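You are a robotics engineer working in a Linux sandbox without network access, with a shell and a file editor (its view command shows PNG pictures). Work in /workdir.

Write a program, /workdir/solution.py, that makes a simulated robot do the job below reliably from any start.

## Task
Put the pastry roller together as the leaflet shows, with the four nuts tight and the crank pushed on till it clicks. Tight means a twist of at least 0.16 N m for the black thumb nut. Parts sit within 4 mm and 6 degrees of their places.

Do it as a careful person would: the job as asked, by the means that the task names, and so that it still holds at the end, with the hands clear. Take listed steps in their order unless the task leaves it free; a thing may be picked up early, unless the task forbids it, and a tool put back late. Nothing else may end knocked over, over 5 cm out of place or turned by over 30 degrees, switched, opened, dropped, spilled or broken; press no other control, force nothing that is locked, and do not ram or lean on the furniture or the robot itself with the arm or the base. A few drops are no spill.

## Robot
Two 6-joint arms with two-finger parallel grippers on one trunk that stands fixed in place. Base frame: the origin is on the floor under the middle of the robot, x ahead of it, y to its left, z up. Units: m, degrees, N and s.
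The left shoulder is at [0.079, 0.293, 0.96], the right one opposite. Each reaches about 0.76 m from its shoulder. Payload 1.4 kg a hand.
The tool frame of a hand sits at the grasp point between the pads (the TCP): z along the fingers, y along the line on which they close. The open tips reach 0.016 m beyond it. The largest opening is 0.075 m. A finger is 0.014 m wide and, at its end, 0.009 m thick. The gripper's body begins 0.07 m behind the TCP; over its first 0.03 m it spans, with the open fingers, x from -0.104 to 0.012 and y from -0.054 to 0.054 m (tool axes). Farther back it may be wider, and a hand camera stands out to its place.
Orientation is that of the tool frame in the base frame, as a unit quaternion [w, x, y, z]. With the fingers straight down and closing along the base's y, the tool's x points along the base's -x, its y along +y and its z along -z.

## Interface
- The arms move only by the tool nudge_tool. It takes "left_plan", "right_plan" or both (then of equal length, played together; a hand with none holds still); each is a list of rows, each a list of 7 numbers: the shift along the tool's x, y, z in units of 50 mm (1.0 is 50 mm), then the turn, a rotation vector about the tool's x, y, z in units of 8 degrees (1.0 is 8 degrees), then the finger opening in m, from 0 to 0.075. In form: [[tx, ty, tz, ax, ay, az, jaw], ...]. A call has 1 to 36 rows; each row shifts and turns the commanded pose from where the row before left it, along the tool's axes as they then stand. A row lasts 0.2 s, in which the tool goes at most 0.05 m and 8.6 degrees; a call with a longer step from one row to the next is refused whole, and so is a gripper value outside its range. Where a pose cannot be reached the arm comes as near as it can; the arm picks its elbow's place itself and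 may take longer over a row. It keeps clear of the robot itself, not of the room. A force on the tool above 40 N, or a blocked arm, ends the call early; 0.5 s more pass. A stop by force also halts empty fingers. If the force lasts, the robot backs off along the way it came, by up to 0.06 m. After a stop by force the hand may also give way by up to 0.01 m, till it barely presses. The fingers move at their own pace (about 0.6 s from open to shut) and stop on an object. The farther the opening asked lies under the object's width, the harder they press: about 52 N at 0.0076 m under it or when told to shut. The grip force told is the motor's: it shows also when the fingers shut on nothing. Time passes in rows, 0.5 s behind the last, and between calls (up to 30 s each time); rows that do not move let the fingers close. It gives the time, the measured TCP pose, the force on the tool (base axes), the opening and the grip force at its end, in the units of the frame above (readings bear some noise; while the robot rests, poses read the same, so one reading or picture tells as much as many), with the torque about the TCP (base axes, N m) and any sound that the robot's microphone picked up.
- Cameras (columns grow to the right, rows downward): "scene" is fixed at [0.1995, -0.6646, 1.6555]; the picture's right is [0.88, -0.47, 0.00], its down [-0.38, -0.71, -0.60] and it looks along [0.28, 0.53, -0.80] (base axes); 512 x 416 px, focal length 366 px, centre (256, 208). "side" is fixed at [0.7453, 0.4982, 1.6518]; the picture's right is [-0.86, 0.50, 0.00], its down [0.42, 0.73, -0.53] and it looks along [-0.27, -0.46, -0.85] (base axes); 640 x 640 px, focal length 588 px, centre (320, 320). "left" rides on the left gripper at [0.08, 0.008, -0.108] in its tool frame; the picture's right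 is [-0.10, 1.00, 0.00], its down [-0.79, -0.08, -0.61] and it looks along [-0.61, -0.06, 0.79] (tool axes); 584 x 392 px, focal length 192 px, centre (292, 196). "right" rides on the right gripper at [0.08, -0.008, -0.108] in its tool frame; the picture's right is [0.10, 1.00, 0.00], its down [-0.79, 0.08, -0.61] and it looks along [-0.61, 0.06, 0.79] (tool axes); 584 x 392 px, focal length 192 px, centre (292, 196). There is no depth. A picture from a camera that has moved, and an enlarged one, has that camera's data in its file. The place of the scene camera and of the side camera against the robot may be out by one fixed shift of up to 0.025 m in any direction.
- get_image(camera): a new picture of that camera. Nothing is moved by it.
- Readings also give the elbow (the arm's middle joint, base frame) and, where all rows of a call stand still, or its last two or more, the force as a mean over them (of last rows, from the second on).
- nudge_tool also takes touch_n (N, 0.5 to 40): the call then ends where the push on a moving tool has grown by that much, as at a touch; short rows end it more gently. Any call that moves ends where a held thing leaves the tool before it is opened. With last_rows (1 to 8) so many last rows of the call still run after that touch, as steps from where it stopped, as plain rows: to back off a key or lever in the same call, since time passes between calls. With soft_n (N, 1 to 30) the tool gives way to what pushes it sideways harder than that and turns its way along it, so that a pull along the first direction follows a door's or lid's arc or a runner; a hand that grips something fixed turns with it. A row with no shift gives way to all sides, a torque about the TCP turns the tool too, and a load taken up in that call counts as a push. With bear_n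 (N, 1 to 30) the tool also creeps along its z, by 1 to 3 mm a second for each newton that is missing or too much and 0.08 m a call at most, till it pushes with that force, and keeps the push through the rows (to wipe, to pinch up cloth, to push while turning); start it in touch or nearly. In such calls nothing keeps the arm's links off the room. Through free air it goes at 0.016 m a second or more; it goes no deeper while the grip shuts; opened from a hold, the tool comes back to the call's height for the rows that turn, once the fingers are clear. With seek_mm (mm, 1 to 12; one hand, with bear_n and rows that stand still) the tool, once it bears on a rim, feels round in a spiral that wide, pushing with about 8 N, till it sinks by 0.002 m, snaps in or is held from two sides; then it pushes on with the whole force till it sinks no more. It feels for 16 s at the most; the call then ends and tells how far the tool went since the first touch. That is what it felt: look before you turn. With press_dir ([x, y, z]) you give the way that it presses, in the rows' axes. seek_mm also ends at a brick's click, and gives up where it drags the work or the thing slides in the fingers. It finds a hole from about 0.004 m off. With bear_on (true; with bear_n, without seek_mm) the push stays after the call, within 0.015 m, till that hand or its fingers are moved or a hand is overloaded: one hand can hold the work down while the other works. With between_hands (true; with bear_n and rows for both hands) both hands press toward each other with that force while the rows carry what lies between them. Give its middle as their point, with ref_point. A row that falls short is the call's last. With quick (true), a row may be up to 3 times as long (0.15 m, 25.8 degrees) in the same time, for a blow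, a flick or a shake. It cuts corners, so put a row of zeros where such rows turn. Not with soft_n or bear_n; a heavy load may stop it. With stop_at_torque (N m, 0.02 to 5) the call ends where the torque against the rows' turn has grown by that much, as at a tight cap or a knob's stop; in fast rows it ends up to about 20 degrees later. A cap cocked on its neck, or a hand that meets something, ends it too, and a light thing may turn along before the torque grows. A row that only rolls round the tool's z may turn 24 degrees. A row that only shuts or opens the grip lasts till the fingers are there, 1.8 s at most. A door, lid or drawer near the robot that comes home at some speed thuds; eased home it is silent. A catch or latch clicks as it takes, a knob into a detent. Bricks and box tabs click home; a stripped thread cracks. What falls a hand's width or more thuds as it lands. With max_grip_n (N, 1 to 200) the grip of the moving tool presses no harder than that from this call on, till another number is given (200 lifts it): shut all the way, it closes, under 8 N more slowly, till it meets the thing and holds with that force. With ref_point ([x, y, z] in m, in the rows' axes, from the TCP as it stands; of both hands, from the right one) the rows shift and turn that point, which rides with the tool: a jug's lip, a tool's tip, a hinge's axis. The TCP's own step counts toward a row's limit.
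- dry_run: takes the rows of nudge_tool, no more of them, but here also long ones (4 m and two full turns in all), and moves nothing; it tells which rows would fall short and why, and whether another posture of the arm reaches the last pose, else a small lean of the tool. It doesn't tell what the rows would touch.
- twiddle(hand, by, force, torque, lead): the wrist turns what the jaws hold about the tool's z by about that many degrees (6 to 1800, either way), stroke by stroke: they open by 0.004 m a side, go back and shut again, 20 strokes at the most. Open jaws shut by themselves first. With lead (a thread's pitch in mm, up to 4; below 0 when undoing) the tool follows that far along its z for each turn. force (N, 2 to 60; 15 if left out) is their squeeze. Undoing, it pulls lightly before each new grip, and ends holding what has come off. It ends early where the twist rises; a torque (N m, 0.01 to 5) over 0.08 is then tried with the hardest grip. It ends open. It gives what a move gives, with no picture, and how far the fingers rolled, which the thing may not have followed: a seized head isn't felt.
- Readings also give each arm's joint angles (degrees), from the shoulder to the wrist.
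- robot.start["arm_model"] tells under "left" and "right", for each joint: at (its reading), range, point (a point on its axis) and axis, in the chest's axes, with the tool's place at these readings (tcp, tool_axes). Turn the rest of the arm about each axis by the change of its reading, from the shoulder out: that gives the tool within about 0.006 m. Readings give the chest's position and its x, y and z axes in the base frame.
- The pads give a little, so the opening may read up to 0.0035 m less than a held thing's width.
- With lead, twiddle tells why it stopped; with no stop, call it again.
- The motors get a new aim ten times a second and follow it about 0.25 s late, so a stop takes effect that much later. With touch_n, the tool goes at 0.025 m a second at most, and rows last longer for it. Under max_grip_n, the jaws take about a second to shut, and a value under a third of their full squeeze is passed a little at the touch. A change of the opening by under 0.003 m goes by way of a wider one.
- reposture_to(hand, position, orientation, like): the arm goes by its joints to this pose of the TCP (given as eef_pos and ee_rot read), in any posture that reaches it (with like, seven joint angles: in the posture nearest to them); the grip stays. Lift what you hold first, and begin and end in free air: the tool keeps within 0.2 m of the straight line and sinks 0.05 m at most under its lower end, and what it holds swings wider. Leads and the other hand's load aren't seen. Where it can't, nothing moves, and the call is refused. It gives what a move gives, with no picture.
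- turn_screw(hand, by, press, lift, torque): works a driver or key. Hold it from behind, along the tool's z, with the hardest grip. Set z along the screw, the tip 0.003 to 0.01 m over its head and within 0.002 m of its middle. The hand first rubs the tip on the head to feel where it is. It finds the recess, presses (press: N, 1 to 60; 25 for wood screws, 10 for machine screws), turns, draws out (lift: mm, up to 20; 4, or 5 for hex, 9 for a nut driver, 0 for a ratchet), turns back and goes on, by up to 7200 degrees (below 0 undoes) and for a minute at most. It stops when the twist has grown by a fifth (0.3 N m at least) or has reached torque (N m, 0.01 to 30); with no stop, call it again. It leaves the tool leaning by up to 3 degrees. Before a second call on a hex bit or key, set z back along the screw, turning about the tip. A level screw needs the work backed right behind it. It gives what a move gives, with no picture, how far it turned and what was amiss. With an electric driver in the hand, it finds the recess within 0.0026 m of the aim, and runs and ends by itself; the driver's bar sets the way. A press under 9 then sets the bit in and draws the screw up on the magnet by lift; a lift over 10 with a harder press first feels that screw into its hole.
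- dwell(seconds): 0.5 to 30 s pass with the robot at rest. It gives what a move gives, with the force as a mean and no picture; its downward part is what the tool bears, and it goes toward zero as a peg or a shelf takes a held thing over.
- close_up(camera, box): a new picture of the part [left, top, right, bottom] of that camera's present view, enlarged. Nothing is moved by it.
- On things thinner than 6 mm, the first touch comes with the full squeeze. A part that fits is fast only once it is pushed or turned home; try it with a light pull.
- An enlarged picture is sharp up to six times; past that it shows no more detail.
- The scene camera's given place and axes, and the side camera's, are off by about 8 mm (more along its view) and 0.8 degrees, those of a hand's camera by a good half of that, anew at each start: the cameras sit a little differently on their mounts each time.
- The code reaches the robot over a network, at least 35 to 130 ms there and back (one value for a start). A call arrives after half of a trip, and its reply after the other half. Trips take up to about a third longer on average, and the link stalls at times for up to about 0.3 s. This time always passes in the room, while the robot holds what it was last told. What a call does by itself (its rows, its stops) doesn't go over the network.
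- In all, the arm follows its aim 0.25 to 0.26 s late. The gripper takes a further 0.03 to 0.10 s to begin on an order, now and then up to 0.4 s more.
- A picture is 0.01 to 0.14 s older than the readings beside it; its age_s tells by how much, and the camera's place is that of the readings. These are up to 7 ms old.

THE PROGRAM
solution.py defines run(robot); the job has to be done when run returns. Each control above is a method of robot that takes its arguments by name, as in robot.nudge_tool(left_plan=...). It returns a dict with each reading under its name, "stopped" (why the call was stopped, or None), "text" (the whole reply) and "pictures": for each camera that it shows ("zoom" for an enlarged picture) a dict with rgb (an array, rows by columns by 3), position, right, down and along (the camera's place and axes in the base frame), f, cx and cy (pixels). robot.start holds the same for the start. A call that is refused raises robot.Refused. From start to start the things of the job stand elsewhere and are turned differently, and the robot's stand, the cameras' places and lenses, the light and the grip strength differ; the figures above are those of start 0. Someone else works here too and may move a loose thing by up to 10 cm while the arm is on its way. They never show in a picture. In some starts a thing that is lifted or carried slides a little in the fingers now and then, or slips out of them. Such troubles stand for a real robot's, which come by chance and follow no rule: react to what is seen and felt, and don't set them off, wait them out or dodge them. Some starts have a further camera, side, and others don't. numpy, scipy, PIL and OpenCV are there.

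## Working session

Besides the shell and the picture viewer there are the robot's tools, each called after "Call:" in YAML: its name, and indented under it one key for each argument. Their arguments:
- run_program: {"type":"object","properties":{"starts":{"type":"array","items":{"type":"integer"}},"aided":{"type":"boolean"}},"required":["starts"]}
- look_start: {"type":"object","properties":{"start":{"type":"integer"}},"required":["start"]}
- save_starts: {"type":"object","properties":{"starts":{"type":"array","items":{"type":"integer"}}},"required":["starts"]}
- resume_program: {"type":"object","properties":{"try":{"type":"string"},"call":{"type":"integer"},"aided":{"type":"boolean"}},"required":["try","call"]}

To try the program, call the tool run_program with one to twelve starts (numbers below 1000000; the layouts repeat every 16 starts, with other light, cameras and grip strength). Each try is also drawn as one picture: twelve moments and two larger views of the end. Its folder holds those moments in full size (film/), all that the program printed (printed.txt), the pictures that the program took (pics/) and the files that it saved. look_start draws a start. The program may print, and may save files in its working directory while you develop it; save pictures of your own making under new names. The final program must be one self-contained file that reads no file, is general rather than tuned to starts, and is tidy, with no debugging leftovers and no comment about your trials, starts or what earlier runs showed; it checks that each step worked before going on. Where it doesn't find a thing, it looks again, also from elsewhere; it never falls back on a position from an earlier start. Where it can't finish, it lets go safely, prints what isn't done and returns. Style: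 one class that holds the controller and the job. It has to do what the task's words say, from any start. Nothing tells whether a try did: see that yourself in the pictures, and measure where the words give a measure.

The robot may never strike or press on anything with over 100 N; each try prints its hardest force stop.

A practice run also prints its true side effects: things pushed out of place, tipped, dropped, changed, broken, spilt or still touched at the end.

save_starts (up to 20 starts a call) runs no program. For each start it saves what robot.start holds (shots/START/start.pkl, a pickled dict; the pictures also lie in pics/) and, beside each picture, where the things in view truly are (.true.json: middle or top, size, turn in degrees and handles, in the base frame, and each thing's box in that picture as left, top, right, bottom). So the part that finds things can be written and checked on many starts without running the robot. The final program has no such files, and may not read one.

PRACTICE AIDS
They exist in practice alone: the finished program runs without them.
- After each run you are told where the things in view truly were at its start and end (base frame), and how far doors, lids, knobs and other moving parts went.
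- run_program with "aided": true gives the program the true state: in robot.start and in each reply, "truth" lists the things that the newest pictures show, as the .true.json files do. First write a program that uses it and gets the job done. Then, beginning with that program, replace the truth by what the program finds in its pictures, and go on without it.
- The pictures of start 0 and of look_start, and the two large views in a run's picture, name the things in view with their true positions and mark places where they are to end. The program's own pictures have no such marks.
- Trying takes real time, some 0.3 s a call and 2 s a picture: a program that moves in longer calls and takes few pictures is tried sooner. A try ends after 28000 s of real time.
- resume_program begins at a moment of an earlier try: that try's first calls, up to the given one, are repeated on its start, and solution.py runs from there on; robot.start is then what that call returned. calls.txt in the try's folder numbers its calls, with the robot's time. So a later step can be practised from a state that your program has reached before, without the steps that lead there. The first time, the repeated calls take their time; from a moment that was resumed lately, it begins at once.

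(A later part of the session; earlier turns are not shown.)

```bash
cd /workdir && wc -l src/*.py && cat mk.sh && cat src/a_geo.py
```

```text
   224 src/a_geo.py
   349 src/b_shape.py
   248 src/c_vis.py
   612 src/d_ctl.py
   173 src/e_plan.py
   318 src/f_act.py
    87 src/g_nut.py
    36 src/h_crank.py
    89 src/i_job.py
  2136 total
#!/bin/bash
cd /workdir; cat src/*.py > dev/core.py; cat dev/core.py dev/wrap.py "$@" > solution.py; python3 -m py_compile solution.py
"""Puts the pastry roller together.

Every part is a small edge model that is fitted to the hand cameras' pictures.  The machine's
base doubles as the target on which the arms calibrate themselves.  Poses are 4 x 4 matrices in
metres, angles are in degrees, and the drawings of the parts are in millimetres.
"""
from contextlib import suppress
from itertools import chain
from types import SimpleNamespace as Record

import cv2
import numpy as np
from scipy.spatial import ConvexHull
from scipy.spatial.transform import Rotation

MM = 1e-3
X, Y, Z = range(3)
EX, EY, EZ = AXES = np.eye(3)
SIDE = {"left": 1, "right": -1}
norm = np.linalg.norm


# ------------------------------------------------------------------------------------ geometry

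def unit(v):
    return v / (norm(v, axis=-1, keepdims=True) + 1e-12)


def shift(x=0.0, y=0.0, z=0.0):
    offset = np.stack(np.broadcast_arrays(x, y, z), -1)
    pose = np.tile(np.eye(4), offset.shape[:-1] + (1, 1))
    pose[..., :3, 3] = offset
    return pose


def turn(axis, degrees):
    angle = np.radians(degrees)
    pose = np.tile(np.eye(4), np.shape(angle) + (1, 1))
    i, j = (axis + 1) % 3, (axis + 2) % 3
    pose[..., i, i] = pose[..., j, j] = np.cos(angle)
    pose[..., j, i], pose[..., i, j] = np.sin(angle), -np.sin(angle)
    return pose


def inv(pose):
    return np.linalg.inv(pose)


def origin(pose):
    return pose[..., :3, 3]


def act(pose, points):
    return points @ np.swapaxes(pose[..., :3, :3], -1, -2) + pose[..., None, :3, 3]


def twist(x):
    """The pose that belongs to a shift and a rotation vector in degrees."""
    x = np.asarray(x, float)
    pose = shift(x[..., 0], x[..., 1], x[..., 2])
    spin = Rotation.from_rotvec(x[..., 3:].reshape(-1, 3), degrees=True)
    pose[..., :3, :3] = spin.as_matrix().reshape(x.shape[:-1] + (3, 3))
    return pose


def untwist(pose):
    spin = Rotation.from_matrix(pose[..., :3, :3].reshape(-1, 3, 3)).as_rotvec(degrees=True)
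    return np.concatenate([origin(pose), spin.reshape(pose.shape[:-2] + (3,))], -1)


def apart(a, b):
    """The distance and the angle between two poses."""
    x = untwist(inv(a) @ b)
    return norm(x[..., :3], axis=-1), norm(x[..., 3:], axis=-1)


def miss(a, b, way=np.zeros(3)):
    """One measure (m) for the gap between two poses; it counts little along the given way."""
    gap, way = origin(a - b), unit(way)
    return np.hypot(norm(gap - 0.7 * way * (gap @ way)), 0.03 * np.radians(apart(a, b)[1]))


def between(a, b, fractions):
    return a @ twist(np.outer(fractions, untwist(inv(a) @ b)))


def spiral(width, count, turns=3):
    """Shifts in the x-y plane that circle out to the width and back."""
    phase = np.linspace(0, np.pi, count)
    radius = width * np.sin(phase)
    return shift(radius * np.cos(2 * turns * phase), radius * np.sin(2 * turns * phase))


def scatter(radius, spacing):
    """Points that cover a disc evenly, from its middle outward; the middle comes twice."""
    k = np.r_[0, np.arange((2 * radius / spacing) ** 2)]
    return spacing / 2 * np.sqrt(k)[:, None] * turn(Z, 137.5 * k)[:, :2, 0]


def heading(pose):
    return np.degrees(np.arctan2(pose[..., 1, 0], pose[..., 0, 0]))


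def around(pose, radius):
    """The square area (x0, x1, y0, y1) around a pose."""
    return (origin(pose)[:2, None] + [-radius, radius]).ravel()


def grid(*axes):
    return [a.ravel() for a in np.meshgrid(*axes, indexing="ij")]


def spread(shifts, turns, pose=np.eye(4), pivot=np.zeros(3)):
    """The covariance of a pose in its own axes, from deviations (mm, degrees) in outer axes."""
    back = np.kron(np.eye(2), pose[:3, :3].T)
    back[:3, 3:] = np.radians(np.cross(pivot, pose[:3, :3]).T)
    return back @ np.diag(np.r_[np.ones(3) * shifts * MM, np.ones(3) * turns] ** 2) @ back.T


def ramp(value, none, full):
    return np.clip((value - none) / (full - none), 0, 1)


# ---------------------------------------------------------------------------------- kinematics

SHOULDER = {hand: np.array([0.06, 0.3 * side, 0.96]) for hand, side in SIDE.items()}
HIP, UPPER_ARM, FOREARM, WRIST, ELBOW_BEND = 0.02, 0.264, 0.2522, 0.074, 13.76
FLANGE_TO_TCP = shift(0.044, 0, 0.1663)
JOINT_LOW = np.array([-115, -80, 30, -87, -87, -117])
JOINT_HIGH = np.array([115, 116, 170, 87, 87, 117])
OVERRUN = np.array([2, 2, 5, 0.5, 0.5, 0.5])    # how far an aim may lie beyond these limits


def link_pitches(q):
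    return np.cumsum(q[..., 1:4], -1) - [0, ELBOW_BEND, 0]


def friction(q):
    """How far each joint trails its aim; at the shoulder that grows with the arm's reach."""
    moment = np.abs(np.sin(np.radians(link_pitches(q))) @ [0.54, 0.315, 0.072])
    return np.array([0.2, 0.16 + moment, 0.48, 0.31, 0.33, 0.3])


def forward(hand, q):
    """The tool's pose, the elbow and the wrist for the joint angles q."""
    swing = shift(*SHOULDER[hand]) @ turn(Z, q[..., 0]) @ shift(HIP)
    links = swing[..., None, :, :] @ turn(Y, link_pitches(q))
    lengths = np.array([[UPPER_ARM], [FOREARM], [WRIST]])
    joints = origin(swing)[..., None, :] + np.cumsum(links[..., :3, 2] * lengths, -2)
    flange = links[..., 2, :, :] @ turn(X, q[..., 4]) @ turn(Z, q[..., 5])
    flange[..., :3, 3] = joints[..., 2, :]
    return flange @ FLANGE_TO_TCP, joints[..., 0, :], joints[..., 1, :]


def to_polar(q):
    """Joint angles as swing, the wrist's radius and height, pitch and the last two joints."""
    pitch = link_pitches(q)
    radius = np.sin(np.radians(pitch[..., :2])) @ [UPPER_ARM, FOREARM]
    height = np.cos(np.radians(pitch[..., :2])) @ [UPPER_ARM, FOREARM]
    return np.stack([q[..., 0], radius, height, pitch[..., 2], q[..., 4], q[..., 5]], -1)


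def from_polar(p):
    swing, radius, height, pitch, lean, roll = np.moveaxis(p, -1, 0)
    fold = (radius ** 2 + height ** 2 - UPPER_ARM ** 2 - FOREARM ** 2) / (2 * UPPER_ARM * FOREARM)
    fold = np.arccos(np.clip(fold, -1, 1))
    shoulder = np.degrees(np.arctan2(radius, height)
                          - np.arctan2(FOREARM * np.sin(fold), UPPER_ARM + FOREARM * np.cos(fold)))
    elbow = np.degrees(fold) + ELBOW_BEND
    return np.stack([swing, shoulder, elbow, pitch - shoulder - elbow, lean, roll], -1)


def backward(hand, pose):
    """The joint angles for a pose of the tool; beyond the joints' limits if it is out of reach."""
    flange = pose @ inv(FLANGE_TO_TCP)
    x, y, z = np.moveaxis(origin(flange) - SHOULDER[hand], -1, 0)
    swing = np.degrees(np.arctan2(y, x))
    m = turn(Z, -swing) @ flange
    pitch = np.arctan2(m[..., 0, 2], m[..., 2, 2]) % (2 * np.pi)
    lean = np.arcsin(np.clip(-m[..., 1, 2], -1, 1))
    roll = np.arctan2(m[..., 1, 0], m[..., 1, 1])
    return from_polar(np.stack([swing, np.hypot(x, y) - HIP - WRIST * np.sin(pitch),
                                z - WRIST * np.cos(pitch), *np.degrees([pitch, lean, roll])], -1))


def slack(q):
    """How far the tightest joint is from its limit."""
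    return np.minimum(q - JOINT_LOW, JOINT_HIGH - q).min(-1)


def leeway(q):
    """The slack of the joints; an arm that is almost stretched out has little."""
    return np.minimum(slack(q), (q[..., 2] - 28) / 2)


def hanging(yaw, pitch=0.0, roll=0.0):
    """A tool that points down, then leans away from its camera's side by the pitch."""
    return turn(Z, yaw) @ turn(Y, 180 - np.asarray(pitch)) @ turn(X, roll)


# An arm's errors: joint offsets, sag of three links, place of its foot, place of its tool.
ARM_ERRORS = np.r_[0.7, 1.0, 1.5, 2.5, 1.7, 2.2, 0.4, 0.4, 0.4,
                   7 * MM, 4 * MM, 4 * MM, 0.6, 0.8, 0.5, 3 * MM, 3 * MM, 3 * MM, 0.4, 0.4, 0.4]


def joint_errors(q, errors):
    sag = errors[..., 6:9] * np.sin(np.radians(link_pitches(q)))
    return errors[..., :6] + sag @ np.eye(6)[1:4]


def foot_error(hand, errors):
    return shift(*SHOULDER[hand]) @ twist(errors[..., 9:15]) @ shift(*-SHOULDER[hand])


def true_pose(hand, q, errors):
    tool = forward(hand, q + joint_errors(q, errors))[0]
    return foot_error(hand, errors) @ tool @ twist(errors[..., 15:])


def true_joints(hand, pose, errors):
    q = backward(hand, inv(foot_error(hand, errors)) @ pose @ inv(twist(errors[15:])))
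    return q - joint_errors(q - errors[:6], errors)
```

```bash
cd /workdir && cat src/b_shape.py
```

```text
# -------------------------------------------------------------------------------------- shapes
# A shape has edges (point, tangent, the normals of two faces, radius of a rod's outline),
# convex solids, and spots of paint (point, normal, colour).

GREEN, GOLD, WHITE, RED, BLACK, STEEL, RIDGED, TIN = range(8)


def piece(edges=(), solids=(), paint=()):
    return Record(edges=list(edges), solids=list(solids), paint=list(paint))


def join(*pieces):
    return piece(*(sum((getattr(p, key) for p in pieces), []) for key in vars(piece())))


def lines(points, face=EZ, other=None, radius=0.0, step=2.5):
    points, edges = np.array(points, float), []
        count = max(1, round(norm(b - a) / step))
        edges += [np.r_[a + (b - a) * (k + 0.5) / count, unit(b - a), face,
                        face if other is None else other, radius] for k in range(count)]
    return piece(edges)


def rectangle(x0, x1, y0, y1, z, step=2.5):
    return lines([(x0, y0, z), (x1, y0, z), (x1, y1, z), (x0, y1, z), (x0, y0, z)], step=step)


def spokes(axis, count):
    angle = np.arange(count)[:, None] * 2 * np.pi / count
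    return np.roll(np.abs(axis), 1) * np.cos(angle) + np.roll(np.abs(axis), 2) * np.sin(angle)


def ring(centre, face, radius, rim=False):
    return piece([np.r_[centre + radius * d, np.cross(face, d), face, d if rim else face, 0]
                  for d in spokes(face, max(12, round(2.2 * radius)))])


def spots(points, normal, colour):
    return piece(paint=[np.r_[p, normal, colour] for p in points])


def box(low, high, colour=None, step=2.5):
    """A box; its edges are left out if the step is None."""
    ends = np.array([low, high], float)
    pieces = [piece(solids=[np.stack(grid(*ends.T), 1)])]
    for axis in range(3):
        u, v = (axis + 1) % 3, (axis + 2) % 3
        for i, j in zip(*grid((0, 1), (0, 1))) if step else ():
            edge = ends.copy()
            edge[:, u], edge[:, v] = ends[i, u], ends[j, v]
            pieces.append(lines(edge, AXES[u] * (2 * i - 1), AXES[v] * (2 * j - 1), step=step))
        for i in (0, 1) if colour is not None else ():
            where = [[i] if k == axis else (0.15, 0.38, 0.62, 0.85) if extent > 50 else (0.2, 0.8)
                     for k, extent in enumerate(ends[1] - ends[0])]
            pieces.append(spots(ends[0] + np.stack(grid(*where), 1) * (ends[1] - ends[0]),
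                                AXES[axis] * (2 * i - 1), colour))
    return join(*pieces)


def rod(a, b, radius, colour=None, ends=(True, True), step=2.5):
    a, b = np.array(a, float), np.array(b, float)
    axis = unit(b - a)
    around = spokes(axis, 10)
    pieces = [piece(solids=[np.r_[a + radius * around, b + radius * around]])]
    pieces += [lines([a, b], np.zeros(3), radius=r, step=step) for r in (radius, -radius) if step]
    for end, face, drawn in zip((a, b), (-axis, axis), ends):
        if drawn:
            pieces.append(ring(end, face, radius, rim=True))
        if drawn and colour is not None:
            pieces.append(spots(end + 0.7 * radius * around, face, colour))
    if colour is not None:
        pieces += [spots([a + (b - a) * k + radius * d for k in (0.3, 0.7)], d, colour)
                   for d in around]
    return join(*pieces)


def shape(*pieces, rounded=False, **facts):
    whole = join(*pieces)
    edges, paint = np.reshape(whole.edges, (-1, 13)), np.reshape(whole.paint, (-1, 7))
    edges[:, [0, 1, 2, 12]] *= MM
    paint[:, :3] *= MM
    solids = [np.array(corners, float) * MM for corners in whole.solids]
    planes = [np.resize(np.unique(ConvexHull(corners).equations.round(6), axis=0), (12, 4))
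              for corners in solids]
    return Record(edges=edges, paint=paint, solids=solids, planes=np.reshape(planes, (-1, 12, 4)),
                  corners=np.concatenate(solids or [edges[:, :3]]),
                  skin=skin(solids, 7 * MM) if solids else None, rounded=rounded, **facts)


def combined(bodies):
    """The edges and solids of several bodies, each in its pose, as one body."""
    edges = [np.c_[act(pose, body.edges[:, :3]),
                   (body.edges[:, 3:12].reshape(-1, 3) @ pose[:3, :3].T).reshape(-1, 9),
                   body.edges[:, 12]] for body, pose in bodies]
    return Record(edges=np.concatenate(edges), rounded=False,
                  planes=np.concatenate([body.planes @ inv(pose) for body, pose in bodies]))


def skin(solids, step):
    """Points all over the surface of some solids."""
    points = []
    for corners in solids:
        for a, b, c in corners[ConvexHull(corners).simplices]:
            count = int(np.ceil(max(norm(a - b), norm(b - c), norm(c - a)) / step))
            u, v = grid(*[np.linspace(0, 1, count + 1)] * 2)
            points.append((a + np.outer(u, b - a) + np.outer(v, c - a))[u + v < 1.001])
    points = np.concatenate(points)
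    first = np.unique(np.round(points / step), axis=0, return_index=True)[1]
    return np.concatenate([points[first], *solids])


STUDS = [(x, y) for x in (70, -70) for y in (28, -28)]
PLATE_TOP, STUD_TOP = 15, 145
FRAMES = {"pan": (45.2, 110.8), "feed table": (-109.2, -46.3)}


def base_shape():
    pieces = [box((-94.6, -114.8, 2), (94.6, 114.8, PLATE_TOP), step=5),
              spots(zip(*grid((-85, -30, 30, 65), (-102, -20, 20, 102), [PLATE_TOP])), EZ, GREEN)]
    for x, y in STUDS:
        pieces += [rod((x, y, PLATE_TOP), (x, y, STUD_TOP - 1), 3.95, ends=(False, False), step=7),
                   ring(np.array([x, y, STUD_TOP]), EZ, 3)]
    for y0, y1 in FRAMES.values():
        pieces += [rectangle(-58.6, 58.6, y0, y1, 19.8, step=7),
                   rectangle(-56.1, 56.1, y0 + 2.5, y1 - 2.5, 19.8, step=7)]
    arrow = [(-3.5, -105.3), (3.5, -105.3), (3.5, -78.1), (9.4, -78.1), (0, -54.2), (-9.4, -78.1),
             (-3.5, -78.1), (-3.5, -105.3)]
    pieces += [lines([(78.2 + x, y, 16) for x, y in arrow]),
               spots([(78.2, y, 16) for y in range(-98, -62, 5)], EZ, GOLD)]
    return shape(*pieces, anchor=(0, 0, PLATE_TOP, GREEN), period=360, grain=8)


def block_shape(height, colour, grooves):
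    pieces = [box((-11, -40, 0), (11, 40, height), colour)]
    for z, face in ((0, -EZ), (height, EZ)):
        pieces += [ring(np.array([0, y, z]), face, 5) for y in (28, -28)]
        if z in grooves:
            pieces[0].edges = [e for e in pieces[0].edges if abs(e[1]) > 6.6 or e[2] != z]
            pieces += [lines([(-11, y, z), (11, y, z)], face) for y in (6.6, -6.6)]
            pieces += [lines([(11 * side, 6.6 * np.cos(a), z - 6.6 * np.sin(a) * face[2])
                              for a in np.linspace(0, np.pi, 7)], EX * side, face)
                       for side in (1, -1)]
    return shape(*pieces, anchor=(0, 14, height / 2, colour), period=180, grain=4)


def roller_shape(end):
    return shape(rod((-56, 0, 0), (56, 0, 0), 19.4, STEEL),
                 rod((56, 0, 0), (end, 0, 0), 6, ends=(False, True), step=1.2),
                 rod((-84, 0, 0), (-56, 0, 0), 6, ends=(False, False)),
                 rod((-95, 0, 0), (-84, 0, 0), 20.8, WHITE),
                 anchor=(-89.5, 0, 0, RIDGED), period=360, grain=5)


def nut_shape():
    return shape(rod((0, 0, 6), (0, 0, 18), 13.2, BLACK, step=2),
                 rod((0, 0, 0), (0, 0, 6), 8.5, ends=(True, False)),
                 ring(18 * EZ, EZ, 4.3), ring(0 * EZ, -EZ, 4.3),
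                 anchor=(0, 0, 11, BLACK), period=0, grain=3)


def crank_shape():
    return shape(rod((0, 0, 0), (20, 0, 0), 12.8, STEEL), ring(0 * EX, -EX, 6.3),
                 box((14, 11, -8), (20, 58, 8)),
                 rod((30, 50, 0), (58, 50, 0), 11, BLACK, ends=(False, False), step=1.5),
                 rod((20, 50, 0), (65, 50, 0), 8, ends=(False, True), step=None),
                 anchor=(44, 50, 0, BLACK), period=360, grain=4)


def pan_shape():
    walls = [((-54, -27, 0), (54, -24, 25.5)), ((-54, 24, 0), (54, 27, 25.5)),
             ((-54, -27, 0), (-51, 27, 25.5)), ((51, -27, 0), (54, 27, 25.5))]
    outside = box((-53.8, -26.8, 0.5), (53.8, 26.8, 25), GOLD)
    rim = np.array([(-51, -24, 25), (51, -24, 25), (51, 24, 25), (-51, 24, 25), (-51, -24, 25)])
    return shape(piece(outside.edges, paint=outside.paint),
                 *[lines([a, b], EZ, np.cross(EZ, unit(b - a))) for a, b in zip(rim, rim[1:])],
                 *[box(low, high, step=None) for low, high in walls],
                 rounded=True, anchor=(0, 0, 13, GOLD), period=180, grain=5)


def feed_table_shape():
    return shape(box((-54, -27, 0), (-51, 27, 94), step=4), box((51, -27, 0), (54, 27, 94), step=4),
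                 box((-51, -27, 76), (51, 27, 79), STEEL, step=4),
                 anchor=(0, 0, 79, STEEL), period=180, grain=6)


TRAY, TRAY_RIM, TRAY_FLOOR = np.array([168.5, 134.5, 0]), 13.5, 4


def tray_shape():
    quarter, angle = grid(np.arange(4), (0.01, 30, 60, 89.99))
    outs = turn(Z, 90 * quarter + angle)[:, :3, 0]
    middles, pieces = np.sign(outs) * (TRAY - 18), []
    for k in range(len(outs)):
        middle, out = middles[[k - 1, k]], outs[[k - 1, k]]
        rim, inner, foot = middle + 18 * out + TRAY_RIM * EZ, middle + 15 * out, middle + 14 * out
        face = unit(out.sum(0))
        pieces += [lines(rim, EZ, face, step=8), lines(inner + TRAY_RIM * EZ, EZ, -face, step=8),
                   lines(foot, face, -EZ, step=8),
                   spots(np.linspace(*rim - 1.5 * out, 2 + int(norm(rim[1] - rim[0]) / 15)), EZ, TIN),
                   piece(solids=[np.r_[rim, foot, inner + TRAY_RIM * EZ, foot - 3 * out]])]
    return shape(*pieces, rounded=True)


SHAPES = {"base": base_shape(), "tray": tray_shape(),
          "cradle": shape(*[box((x - 7, -15, -21), (x + 7, 15, 4), step=None) for x in (68, -68)]),
          "riser": block_shape(40, GREEN, ()),
          "lower bearing": block_shape(20, GOLD, (20,)),
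          "middle bearing": block_shape(40, WHITE, (0, 40)),
          "cap": block_shape(20, RED, (0,)),
          "long roller": roller_shape(100), "short roller": roller_shape(82),
          "nut": nut_shape(), "pan": pan_shape(), "feed table": feed_table_shape(),
          "crank": crank_shape()}
BLOCKS = ("riser", "lower bearing", "middle bearing", "cap")


def rests(kind):
    """The ways in which a part can lie on the table, each with the turns that set it upright."""
    if "roller" in kind:
        return [(shift(z=25 * MM), 0)]
    if kind == "crank":
        return [(shift(z=13 * MM) @ turn(X, angle), 0) for angle in (-2, 182)]
    ways = [(np.eye(4), 0), (turn(X, 90), 1), (turn(X, 180), 2), (turn(Y, 90), 2)]
    if kind in FRAMES:
        ways.insert(1, (ways.pop()[0], 1))
    if kind in ("riser", "middle bearing"):
        del ways[2]
    if kind == "nut":
        del ways[3]
    return [(shift(z=-act(way, SHAPES[kind].corners)[:, 2].min()) @ way, turns) for way, turns in ways]


# The outline of a finger as the hand's camera sees it; y counts from the pad.
FINGER_OUTLINE = [(7, 21.6, -44.4), (7, 17.7, -35), (7, 13.3, -24.5), (7, 8.3, -12.5),
                  (7, 7.2, -8.9), (7, 5.6, 0.2), (7, 4.2, 8.3), (7, 2.6, 16.8), (7, 0.1, 16),
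                  (-3.9, 0.3, 17.6), (-7.5, 0.2, 13.1), (-11.5, 0.2, 8.6), (-17.1, 0.2, 2.7),
                  (-23.8, 0.6, -5.2), (-30.7, 1.2, -12.2), (-38.7, 1.7, -21.4), (-43.9, 2.1, -26.9)]
# Its sections: z, the x of its back, its thickness.
FINGER_SECTIONS = [(16, -7, 9), (-14, -37, 9.5), (-60, -104, 27)]
FINGER = shape(*[piece(solids=[[(x, y, z) for z, back, thick in FINGER_SECTIONS[k:k + 2]
                                for x in (7, back) for y in (0, thick)]]) for k in (0, 1)])
PALM = shape(box((-104, -54, -100), (12, 54, -60), step=None),
             rod((-44, 0, -260), (-44, 0, -100), 42, ends=(False, False), step=None),
             box((68, -24, -132), (101, 24, -98), step=None),
             box((0, -15, -150), (68, 15, -112), step=None))
PALM_SKIN = np.r_[skin(PALM.solids, 18 * MM),
                  np.stack(grid(np.linspace(-104, 12, 18), np.linspace(-54, 54, 17), [-59]), 1) * MM]


def finger_poses(gap):
    return [np.diag([1, side, 1, 1]) @ shift(y=gap / 2) for side in (1, -1)]


def hand_skin(gap):
    shut = np.r_[PALM_SKIN, FINGER.skin, FINGER.skin * [1, -1, 1]]
    sides = np.repeat([0, 0.5, -0.5], [len(PALM_SKIN), len(FINGER.skin), len(FINGER.skin)])
    return shut + np.multiply.outer(gap, np.outer(sides, EY))


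def fingers_shape(gap):
    return shape(*[lines((np.array(FINGER_OUTLINE) + [0, gap / MM / 2, 0]) * [1, side, 1],
                         np.array([0.6, 0, -0.8]), step=1.5) for side in (1, -1)])


# ------------------------------------------------------------------------------ holds and seats

PAD = 9 * MM                                 # from the TCP to the middle of the finger tips


def block_grips(height):
    return [(X, 22, grid([0], (0, 14, -14, 28, -28), height - np.array([15, 12, 8, 4.5, 1, -1.5]))),
            (Z, height, grid((0, 4.5, -4.5), (15, -15, 31, -31), [height / 2]))]


# How a part can be held: its axis along which the fingers close, its width there, and where.
GRIPS = {"riser": block_grips(40), "middle bearing": block_grips(40),
         "lower bearing": block_grips(20), "cap": block_grips(20),
         "long roller": [(Y, 38.8, grid((-3, 12, -18), [0], [0]))],
         "short roller": [(Y, 38.8, grid((-3, 12, -18), [0], [0]))],
         "nut": [(Y, 27.6, grid([0], [0], (8, 11.5, 14, 17, 19.5)))],
         "pan": [(Y, 54, grid((0, 20, -20, 38, -38), [0], (12, 17, 22))),
                 (Y, 3, grid((0, 20, -20, 36, -36), (25.5, -25.5), (16, 22)))],
         "feed table": [(Y, 54, grid((0, 20, -20), [0], [77])),
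                        (X, 3, grid((52.5, -52.5), (0, 14, -14), (91, 94)))],
         "crank": [(X, 51, grid([39.5], (50, 53), (0, 3))), (X, 20, grid([10], [0], (2, 5))),
                   (Y, 25.6, grid([3.5], [0], [2]))]}


def holds(kind, lying):
    """The tool's poses in a part's frame that hold it from above if it lies in one of the given
    poses, with their widths and costs."""
    poses, widths, costs = [], [], []
    for axis, width, points in GRIPS[kind]:
        points = np.stack(points, 1) * MM
        index, flip, pitch = grid(np.arange(len(points)), (0, 180), np.arange(0, 360, 7.5))
        frame = (turn(Z, 90), np.eye(4), turn(X, 90))[axis]
        poses.append(shift(*points[index].T) @ frame @ turn(Z, flip) @ turn(Y, pitch) @ shift(z=-PAD))
        widths.append(np.full(len(index), width * MM))
        depths = (act(lying, SHAPES[kind].corners)[..., 2:].max(1) - act(lying, points)[..., 2]).max(0)
        costs.append(norm((points[index] - SHAPES[kind].skin.mean(0))[:, :2], axis=1) / 0.015
                     + 6 * ramp(depths[index], 4.5 * MM, -1.5 * MM) + ramp(depths[index], 12 * MM, 4.5 * MM))
    poses, widths, costs = map(np.concatenate, (poses, widths, costs))
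    tools = lying[:, None] @ poses
    usable = ((tools[..., 2, 2] < -0.55) & (np.abs(tools[..., 2, 1]) < 0.3)).any(0)
    if "roller" in kind:
        usable &= poses[:, 2, 2] < 0
    return Record(poses=poses[usable], widths=widths[usable], costs=costs[usable])


def spins(kind):
    """The turns of a round part in its own frame that leave it as it is."""
    if "roller" in kind:
        return turn(X, np.arange(0, 360, 7.5))
    return turn(Z, np.arange(0, 360, 15) if kind == "nut" else [0])


def twins(kind):
    """All the turns of a part in its own frame that leave it as it is."""
    return turn(Z, [0, 180]) if kind in (*BLOCKS, *FRAMES) else spins(kind)


def seat(kind, x, y, z):
    """A part's place on the base (mm).

    It has all the part's poses there, its way in, the distance at which the part meets a rim if
    it is off, its play at that rim, how far it may sink by itself, and the poses in which it may
    be found after that.
    """
    poses, way_in, rim, play, drop = twins(kind), (STUD_TOP + 8 - z) * EZ, STUD_TOP - z, 2.4, 0
    if kind in BLOCKS:
        drop = min(32, 134 - z)
    elif kind in FRAMES:
        way_in, rim, drop = 20 * EZ, 7, 45
    elif "roller" in kind:
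        way_in, rim = way_in + 10 * EZ, 19
    landings = shift(z=np.arange(0, (8 if kind == "nut" else drop) + 3, 6) * MM)
    if kind == "crank":
        poses, way_in, rim, play = turn(X, np.arange(0, 360, 7.5)), 24 * EX, 11, 1.4
        landings = poses[::2]
    pose = shift(x * MM, y * MM, z * MM)
    return Record(kind=kind, pose=pose, poses=pose @ poses, way_in=way_in * MM, rim=rim * MM,
                  play=play * MM, drop=drop * MM, landings=pose @ landings)


LEAFLET = [*[seat("riser", x, 0, 15) for x in (70, -70)],
           *[seat("lower bearing", x, 0, 55) for x in (70, -70)], seat("long roller", 0, 0, 75),
           *[seat("middle bearing", x, 0, 75) for x in (70, -70)], seat("short roller", 0, 0, 115),
           *[seat("cap", x, 0, 115) for x in (70, -70)], *[seat("nut", x, y, 135) for x, y in STUDS],
           seat("pan", 0, 78, 15), seat("feed table", 0, -77.7, 15), seat("crank", 86, 0, 75)]
```

```bash
cd /workdir && cat src/d_ctl.py | sed -n 1,330p
```

```text
# ------------------------------------------------------------------------------- the workplace

TABLE = 0.74                                 # first guess; the base's own height corrects it
BENCH = (0.15, 0.78, -0.68, 0.70)            # where parts are looked for: x0, x1, y0, y1
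CELL, MAP_CORNER, MAP_SIZE = 2 * MM, np.array([-0.2, -0.9]), (580, 900)
MARGINS = np.array([1.5, 5, 12, 24]) * MM    # the grades of clearance
PACES = np.array([10, 10, 15, 25, 38]) * MM    # the length of a row at each of them
TRUNK = shape(box((-100, -420, 0), (160, 420, 867), step=None),
              *[rod((60, y, 0), (60, y, 1000), 52, step=None) for y in (300, -300)])
# The robot itself keeps these balls around its hand (x, y, z, radius) off a box around its trunk.
GUARD_BALLS = np.array([(x, y * side, z, radius) for side in (1, -1) for x, y, z, radius in (
    (2, 56, -32, 41), (-15, 38, -87, 55), (-116, 63, -66, 30), (87, 6, -147, 42))]) * MM
GUARD_BOX = np.array([0.132, 0.42, 0.87])
KIT = {"cap": 2, "lower bearing": 2, "riser": 2, "pan": 1, "middle bearing": 2, "short roller": 2,
       "crank": 1, "nut": 4, "feed table": 1}    # both rollers look like the short one from afar
LIKELY, FOUND, PLAIN, SURE = 0.3, 0.36, 0.45, 0.55    # merits of a part that is found in pictures
HOVER = 0.045 * EZ                           # from where a lying part is approached
LIFT = shift(*np.outer(HOVER, [0, 1]))
SEAT_ROOM, STAND_ROOM = 10 * MM, 20 * MM     # how far the fingers open to let go
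DETOUR = 16                                  # the cost above which a regrasp is considered
STRAIN = 30                                  # the cost above which a far part is drawn nearer
STROKE, STROKE_STEP = 210, 3                 # the longest turn of a nut in one grip, and its steps
THREAD, NUT_GAP = 1.25 * MM, 44 * MM
TIGHT = 0.36                                 # N m as read; well over the 0.16 N m that are asked for
NO_BLOCKS = np.zeros((0, 12, 4))


class Setback(Exception):
    """A step did not work out; the thing, if one is named, has to be looked for anew."""

    def __init__(self, message, thing=None):
        super().__init__(message)
        self.thing = thing


def thing_at(kind, pose):
    """A thing in the workplace.

    Once it is built in, its seat is its pose in the base's frame; it is home when that is checked.
    """
    return Record(kind=kind, body=SHAPES[kind], pose=pose, seat=None, home=False, misses=0,
                  regrasps=0, astray=False, missing=False)


def centre_of(thing):
    return act(thing.pose, thing.body.skin).mean(0)


def resting(thing):
    """The way in which a thing lies, and the turns that set it upright."""
    return max(rests(thing.kind), key=lambda way: abs(way[0][2, :3] @ thing.pose[2, :3] + 0.01))


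def map_cells(points):
    """Where points lie in a map of the workplace."""
    cells = ((points[..., :2] - MAP_CORNER) / CELL + 0.5).astype(int)
    return cells[..., 0].clip(0, MAP_SIZE[0] - 1), cells[..., 1].clip(0, MAP_SIZE[1] - 1)


class Assembler:
    """The controller of both arms and the job that they do."""

    def __init__(self, robot):
        self.robot = robot
        count = len(ARM_ERRORS)
        self.state = np.r_[np.zeros(2 * count), 0.42, 0, TABLE, 0]
        self.doubt = np.diag(np.r_[ARM_ERRORS, ARM_ERRORS, 0.3, 0.3, 0.03, 90] ** 2)
        self.arms = [Record(name=name, slots=slice(k * count, (k + 1) * count), way=np.zeros(6),
                            stickiness=np.full(6, 0.9), jaw=0.075, load=None, grip=None, mount=None,
                            white=np.ones(3), mishaps=[])
                     for k, name in enumerate(SIDE)]
        self.base = thing_at("base", None)
        self.base.missing = True
        self.things, self.dice = [], np.random.default_rng(0)
        self.far, self.level, self.clicked, self.attempt = 0.62, None, False, None
        self.read(robot.start)
        for arm in self.arms:
            arm.aim = arm.q

    # -------------------------------------------------------------------------------- the arms

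    def read(self, reply):
        self.reply = reply
        self.clicked |= "snap" in str(reply.get("heard"))
        for arm in self.arms:
            a, mirror = reply[arm.name + "_joint angles"], -SIDE[arm.name]
            arm.q = np.array([mirror * a[0], a[1], a[3], a[4], mirror * (a[5] - 90), mirror * a[6]])
            arm.gap = reply[arm.name + "_finger_gap"]

    def pose(self, arm, q=None):
        return true_pose(arm.name, arm.q if q is None else q, self.state[arm.slots])

    def joints(self, arm, pose):
        return true_joints(arm.name, pose, self.state[arm.slots])

    def send(self, arm, aims, **options):
        """Plays a row for each of the aims, or more if it is far; tells whether all of them ran."""
        aims = np.r_[[arm.aim], aims]
        poses = forward(arm.name, aims)[0]
        length, angle = apart(poses[:-1], poses[1:])
        aims = np.concatenate([np.linspace(a, b, 2 + int(excess))[1:] for a, b, excess
                               in zip(aims, aims[1:], np.maximum(length / 0.046, angle / 8))])
        for part in np.split(aims, range(36, len(aims), 36)):
            poses = forward(arm.name, np.r_[[arm.aim], part])[0]
            rows = untwist(inv(poses[:-1]) @ poses[1:]) / np.repeat([0.05, 8], 3)
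            plan = [[*row, float(arm.jaw)] for row in rows.tolist()]
            try:
                self.read(self.robot.nudge_tool(**{arm.name + "_plan": plan}, **options))
            except self.robot.Refused as refusal:
                raise Setback(f"a move was refused ({refusal})") from refusal
            arm.aim = part[-1]
            if self.reply["stopped"] or "out of reach" in self.reply["text"]:
                if not self.reply["stopped"]:
                    self.relax(arm)
                arm.aim, arm.way = arm.q, np.zeros(6)
                return False
        return True

    def relax(self, arm):
        """Takes back an aim that the arm could not reach."""
        position, orientation, like = (self.reply[arm.name + key]
                                       for key in ("_eef_pos", "_ee_rot", "_joint angles"))
        with suppress(self.robot.Refused):
            self.read(self.robot.reposture_to(hand=arm.name, position=position,
                                              orientation=orientation, like=like))

    @staticmethod
    def lag(arm, q):
        return friction(q) * arm.stickiness * arm.way

    def follow(self, arm, path, pace=0.035, rest=0, **options):
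        """Moves along a path of joint angles at a pace (m a row), leading the joints' friction."""
        path = np.array(path)
        tools = forward(arm.name, path)[0]
        length, angle = apart(tools[:-1], tools[1:])
        pace = np.broadcast_to(pace, len(path))[1:]
        clock = np.r_[0, np.cumsum(np.maximum(length / pace, angle / np.minimum(6.3, 400 * pace)))]
        ticks = np.linspace(0, clock[-1], int(np.ceil(clock[-1] + 1e-6)) + 1)[1:]
        if len(ticks) > 3:
            ticks = np.r_[ticks[:-1], clock[-1] - 0.3, clock[-1]]
        rows = np.stack([np.interp(ticks, clock, joint) for joint in path.T], 1)
        offset = arm.aim - path[0] - self.lag(arm, path[0])
        aims, turning = [], path[0]
        for q in rows:
            moves = (q - turning) * arm.way > 0
            moves |= np.abs(q - turning) > 0.07
            arm.way = np.where(moves, np.sign(q - turning), arm.way)
            turning = np.where(moves, q, turning)
            aims.append(turning + offset + self.lag(arm, turning))
        aims = np.clip(aims + aims[-1:] * rest, JOINT_LOW - OVERRUN, JOINT_HIGH + OVERRUN)
        return self.send(arm, aims, **options)

    def reach(self, arm, poses):
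        """Joint angles for some poses; the tool leans outward where it has to."""
        swing, leans = self.joints(arm, poses)[:, 0], np.arange(0, 30, 0.5)[:, None]
        leaning = turn(Z, swing) @ turn(Y, -leans) @ turn(Z, -swing) @ poses
        leaning[..., :3, 3] = origin(poses)
        q = self.joints(arm, leaning)
        best = (slack(q).clip(None, 0) - 0.1 * leans).argmax(0)
        return q[best, np.arange(len(poses))].clip(JOINT_LOW, JOINT_HIGH)

    def straight(self, arm, start, goal):
        distance, angle = apart(start, goal)
        count = 2 + int(max(distance / 0.005, angle / 2))
        return np.r_[[self.joints(arm, start)],
                     self.reach(arm, between(start, goal, np.linspace(0, 1, count)[1:]))]

    def legs(self, arm, poses):
        return np.concatenate([self.straight(arm, a, b) for a, b in zip(poses, poses[1:])])

    def glide(self, arm, goal, pace=0.015, start=None, **options):
        """Moves the tool along a straight line."""
        start = self.pose(arm) if start is None else start
        return self.follow(arm, self.straight(arm, start, goal), pace, **options)

    def settle(self, arm, goal, within, way=np.zeros(3), tries=4):
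        """Corrects the tool's pose in free air till the readings agree with the goal; a joint that
        turns back shows by its overshoot how much friction it has."""
        for _ in range(tries):
            before = arm.way
            if miss(self.pose(arm), goal, way) < within or not self.glide(arm, goal):
                break
            overshoot = (arm.q - self.reach(arm, goal[None])[0]) * (arm.way - before) / 2
            arm.stickiness = np.clip(arm.stickiness - 0.25 * overshoot / friction(arm.q), 0.4, 1.25)

    def set_jaws(self, arm, opening):
        arm.jaw = opening
        self.send(arm, np.tile(arm.aim, (2 + int(abs(opening - arm.gap) / 0.03), 1)))

    # ----------------------------------------------------------------------------- clear paths

    def standing(self, without=None):
        return [t for t in self.things
                if t is not without and not any(t is arm.load for arm in self.arms)]

    def relief(self, floor=0.025, without=None):
        """Height maps of the workplace, one for each grade of clearance."""
        standing = self.standing(without)
        bodies = [(t.body, t.pose) for t in standing] + [(TRUNK, np.eye(4))]
        solids = [act(pose, corners) for body, pose in bodies for corners in body.solids]
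        heights = np.zeros(MAP_SIZE, np.float32)
        for corners in sorted(solids, key=lambda c: c[:, 2].max()):
            cells = np.round((corners[:, 1::-1] - MAP_CORNER[::-1]) / CELL * 16).astype(np.int32)
            cv2.fillConvexPoly(heights, cv2.convexHull(cells), float(corners[:, 2].max()), shift=4)
        # Beyond the farthest part stand other things, the tall leaflet among them.
        self.far = max([self.far] + [act(t.pose, t.body.corners)[:, 0].max() for t in standing])
        beyond = MAP_CORNER[0] + CELL * np.arange(MAP_SIZE[0])[:, None] - self.far - 0.025
        heights = np.maximum(heights, self.table() + np.maximum(
            0.16 if self.level is None else floor, np.where(beyond > 0, 2.5 * beyond, -1)))
        discs = [cv2.getStructuringElement(cv2.MORPH_ELLIPSE, (2 * int(m / CELL) + 1,) * 2)
                 for m in MARGINS]
        return np.stack([cv2.dilate(heights.astype(np.float32), disc) + margin
                         for disc, margin in zip(discs, MARGINS)], -1)

    def table(self):
        return self.state[-2]

    @staticmethod
    def sunk(relief, points):
        """How deep a cloud of points lies in each of the height maps."""
        return (relief[map_cells(points)] - points[..., 2:]).max(-2)

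    def shortfall(self, arm, relief, q, gap, load=None):
        """How much higher hand, forearm and load (points in the tool's frame) have to be for
        each grade of clearance."""
        read, elbow, wrist = forward(arm.name, q)
        forearm = wrist[..., None, :] + np.linspace(0, 0.8, 18)[:, None] * (elbow - wrist)[..., None, :]
        hand = act(self.pose(arm, q), hand_skin(gap) if load is None else np.r_[hand_skin(gap), load])
        rims = self.table() + 0.014 - hand[..., :len(PALM_SKIN), 2].min(-1, keepdims=True)
        beyond = np.abs(act(read, GUARD_BALLS[:, :3])) - GUARD_BOX
        overhang = (GUARD_BALLS[:, 3:] + MARGINS) ** 2 - (beyond[..., :2].clip(0) ** 2).sum(-1)[..., None]
        guard = np.where(overhang > 0, np.sqrt(np.abs(overhang)) - beyond[..., 2:], -1).max(-2)
        return np.maximum(np.maximum(self.sunk(relief, hand), np.maximum(guard, rims)),
                          self.sunk(relief, forearm - 0.035 * EZ)[..., [2, 2, 3, 3]])

    def clearance(self, *arguments):
        """How many of the margins are kept; 0 is a collision."""
        return (self.shortfall(*arguments) < 0).sum(-1)

    def load_skin(self, arm):
        return None if arm.load is None else act(arm.grip, arm.load.body.skin)

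    def route(self, arm, goal, relief):
        """The lowest clear path to the goal's joint angles, and the clearance along it."""
        gap, load = max(arm.gap, arm.jaw), self.load_skin(arm)
        ends, best = to_polar(np.array([arm.q, goal])), (-np.inf, None, None)
        reach = UPPER_ARM + FOREARM - 0.004
        for rise, pull in zip(*grid((-1, 0, 0.03, 0.06, 0.1, 0.15, 0.21), (0, 0.06))):
            vias = ends - [0, pull, 0, 0, 0, 0]
            vias[:, 2] = np.maximum(vias[:, 2], min(0.38, ends[:, 2].max() + rise))
            vias[:, 1] = np.clip(vias[:, 1], 0.14, np.sqrt(reach ** 2 - vias[:, 2] ** 2))
            corners = [ends[0], *(vias if rise >= 0 or pull else []), ends[1]]
            path = [ends[:1]]
            for a, b in zip(corners, corners[1:]):
                count = 1 + int(norm((b - a) * [0.008, 1, 1, 0.004, 0.004, 0.002]) / 0.011)
                path.append(np.linspace(a, b, count + 1)[1:])
            limits = np.minimum(JOINT_LOW, arm.q), np.maximum(JOINT_HIGH, arm.q)
            path = np.clip(from_polar(np.concatenate(path)), *limits)
            grades = self.clearance(arm, relief, path, gap, load)
            places = origin(self.pose(arm, path))
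            wanted = np.minimum(*(grades[k] + norm(places - places[k], axis=1) // 0.035
                                  for k in (0, -1))).clip(0, len(MARGINS))
            merit = -np.sum(np.maximum(0, wanted - grades) * np.where(grades, 1, 100))
            if merit > best[0]:
                best = merit, path, grades
            if merit == 0:
                break
        return best[1:] if best[0] > -100 else (None, None)

    def travel(self, arm, goal, relief=None):
        """Takes the arm to the goal's joint angles, the other one being out of the way."""
        for other in self.arms:
            if other is not arm and np.abs(other.q - self.rest_joints(other)).max() > 12:
                self.drive(other, self.rest_joints(other), self.relief())
        return self.drive(arm, goal, self.relief() if relief is None else relief)

    def drive(self, arm, goal, relief):
        path, grades = self.route(arm, goal, relief)
        if path is None or not self.follow(arm, path, PACES[grades], rest=1):
            return False
        if arm.load is None:
            arm.aim = (arm.aim + arm.q + self.lag(arm, arm.q)) / 2
        return True

    @staticmethod
    def rest_joints(arm):
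        return np.array([50 * SIDE[arm.name], -10, 112, 74, 0, 0])

    # -------------------------------------------------------------------------------- pictures

    def photo(self, arm, box=None):
        """A picture of the arm's camera, enlarged to the box if one is given."""
        reply = (self.robot.get_image(camera=arm.name) if box is None else
                 self.robot.close_up(camera=arm.name, box=[float(b) for b in box]))
        data = next(iter(reply["pictures"].values()))
        rgb = np.asarray(data["rgb"])
        picture = Record(arm=arm, q=arm.q, gap=arm.gap, rgb=rgb, f=data["f"], white=arm.white,
                         centre=np.array([data["cx"], data["cy"]]) - 0.5, colours=None,
                         smooth=cv2.GaussianBlur(rgb.astype(np.float32), (0, 0), 0.7))
        if arm.mount is None:
            camera = shift(*data["position"])
            camera[:3, :3] = np.c_[data["right"], data["down"], data["along"]]
            arm.mount = twist(untwist(inv(forward(arm.name, arm.q)[0]) @ camera))
            arm.f, arm.size = picture.f, rgb.shape[1::-1]
        return self.register(picture)

    def register(self, picture):
        """Places a picture by the present calibration."""
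        picture.tool = self.pose(picture.arm, picture.q)
        picture.pose = picture.tool @ picture.arm.mount
        picture.blocks = np.concatenate([planes_at(PALM, picture.tool)[:2]] + [
            planes_at(FINGER, picture.tool @ finger) for finger in finger_poses(picture.gap)]
            + [TRUNK.planes[:1]])
        return picture

    def photo_of(self, arm, points, border=0.02):
        """A picture enlarged to just show the points with a border around them."""
        size = np.array(arm.size)
        camera = Record(pose=self.pose(arm) @ arm.mount, f=arm.f, centre=size / 2)
        padded = points[:, None] + border * np.r_[AXES, -AXES]
        pixels = project(camera, padded.reshape(-1, 3)).clip(0, size)
        half = size / 2 * np.clip((np.ptp(pixels, axis=0) / size).max(), 1 / 6, 1)
        middle = np.clip((pixels.min(0) + pixels.max(0)) / 2, half, size - half)
        return self.photo(arm, np.r_[middle - half, middle + half] if half[0] < 0.48 * size[0] else None)

    def viewpoints(self, arm, target, distance, relief):
        """Yields joint angles from which the camera looks down on the target, best first."""
        yaw, pitch, roll, farther = grid(np.arange(-120, 121, 15), np.arange(-40, 51, 7.5),
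                                         (-30, -20, -10, 0, 10, 20, 30), (1, 1.2))
        sight = np.array([-0.19, 0, 0.98])
```

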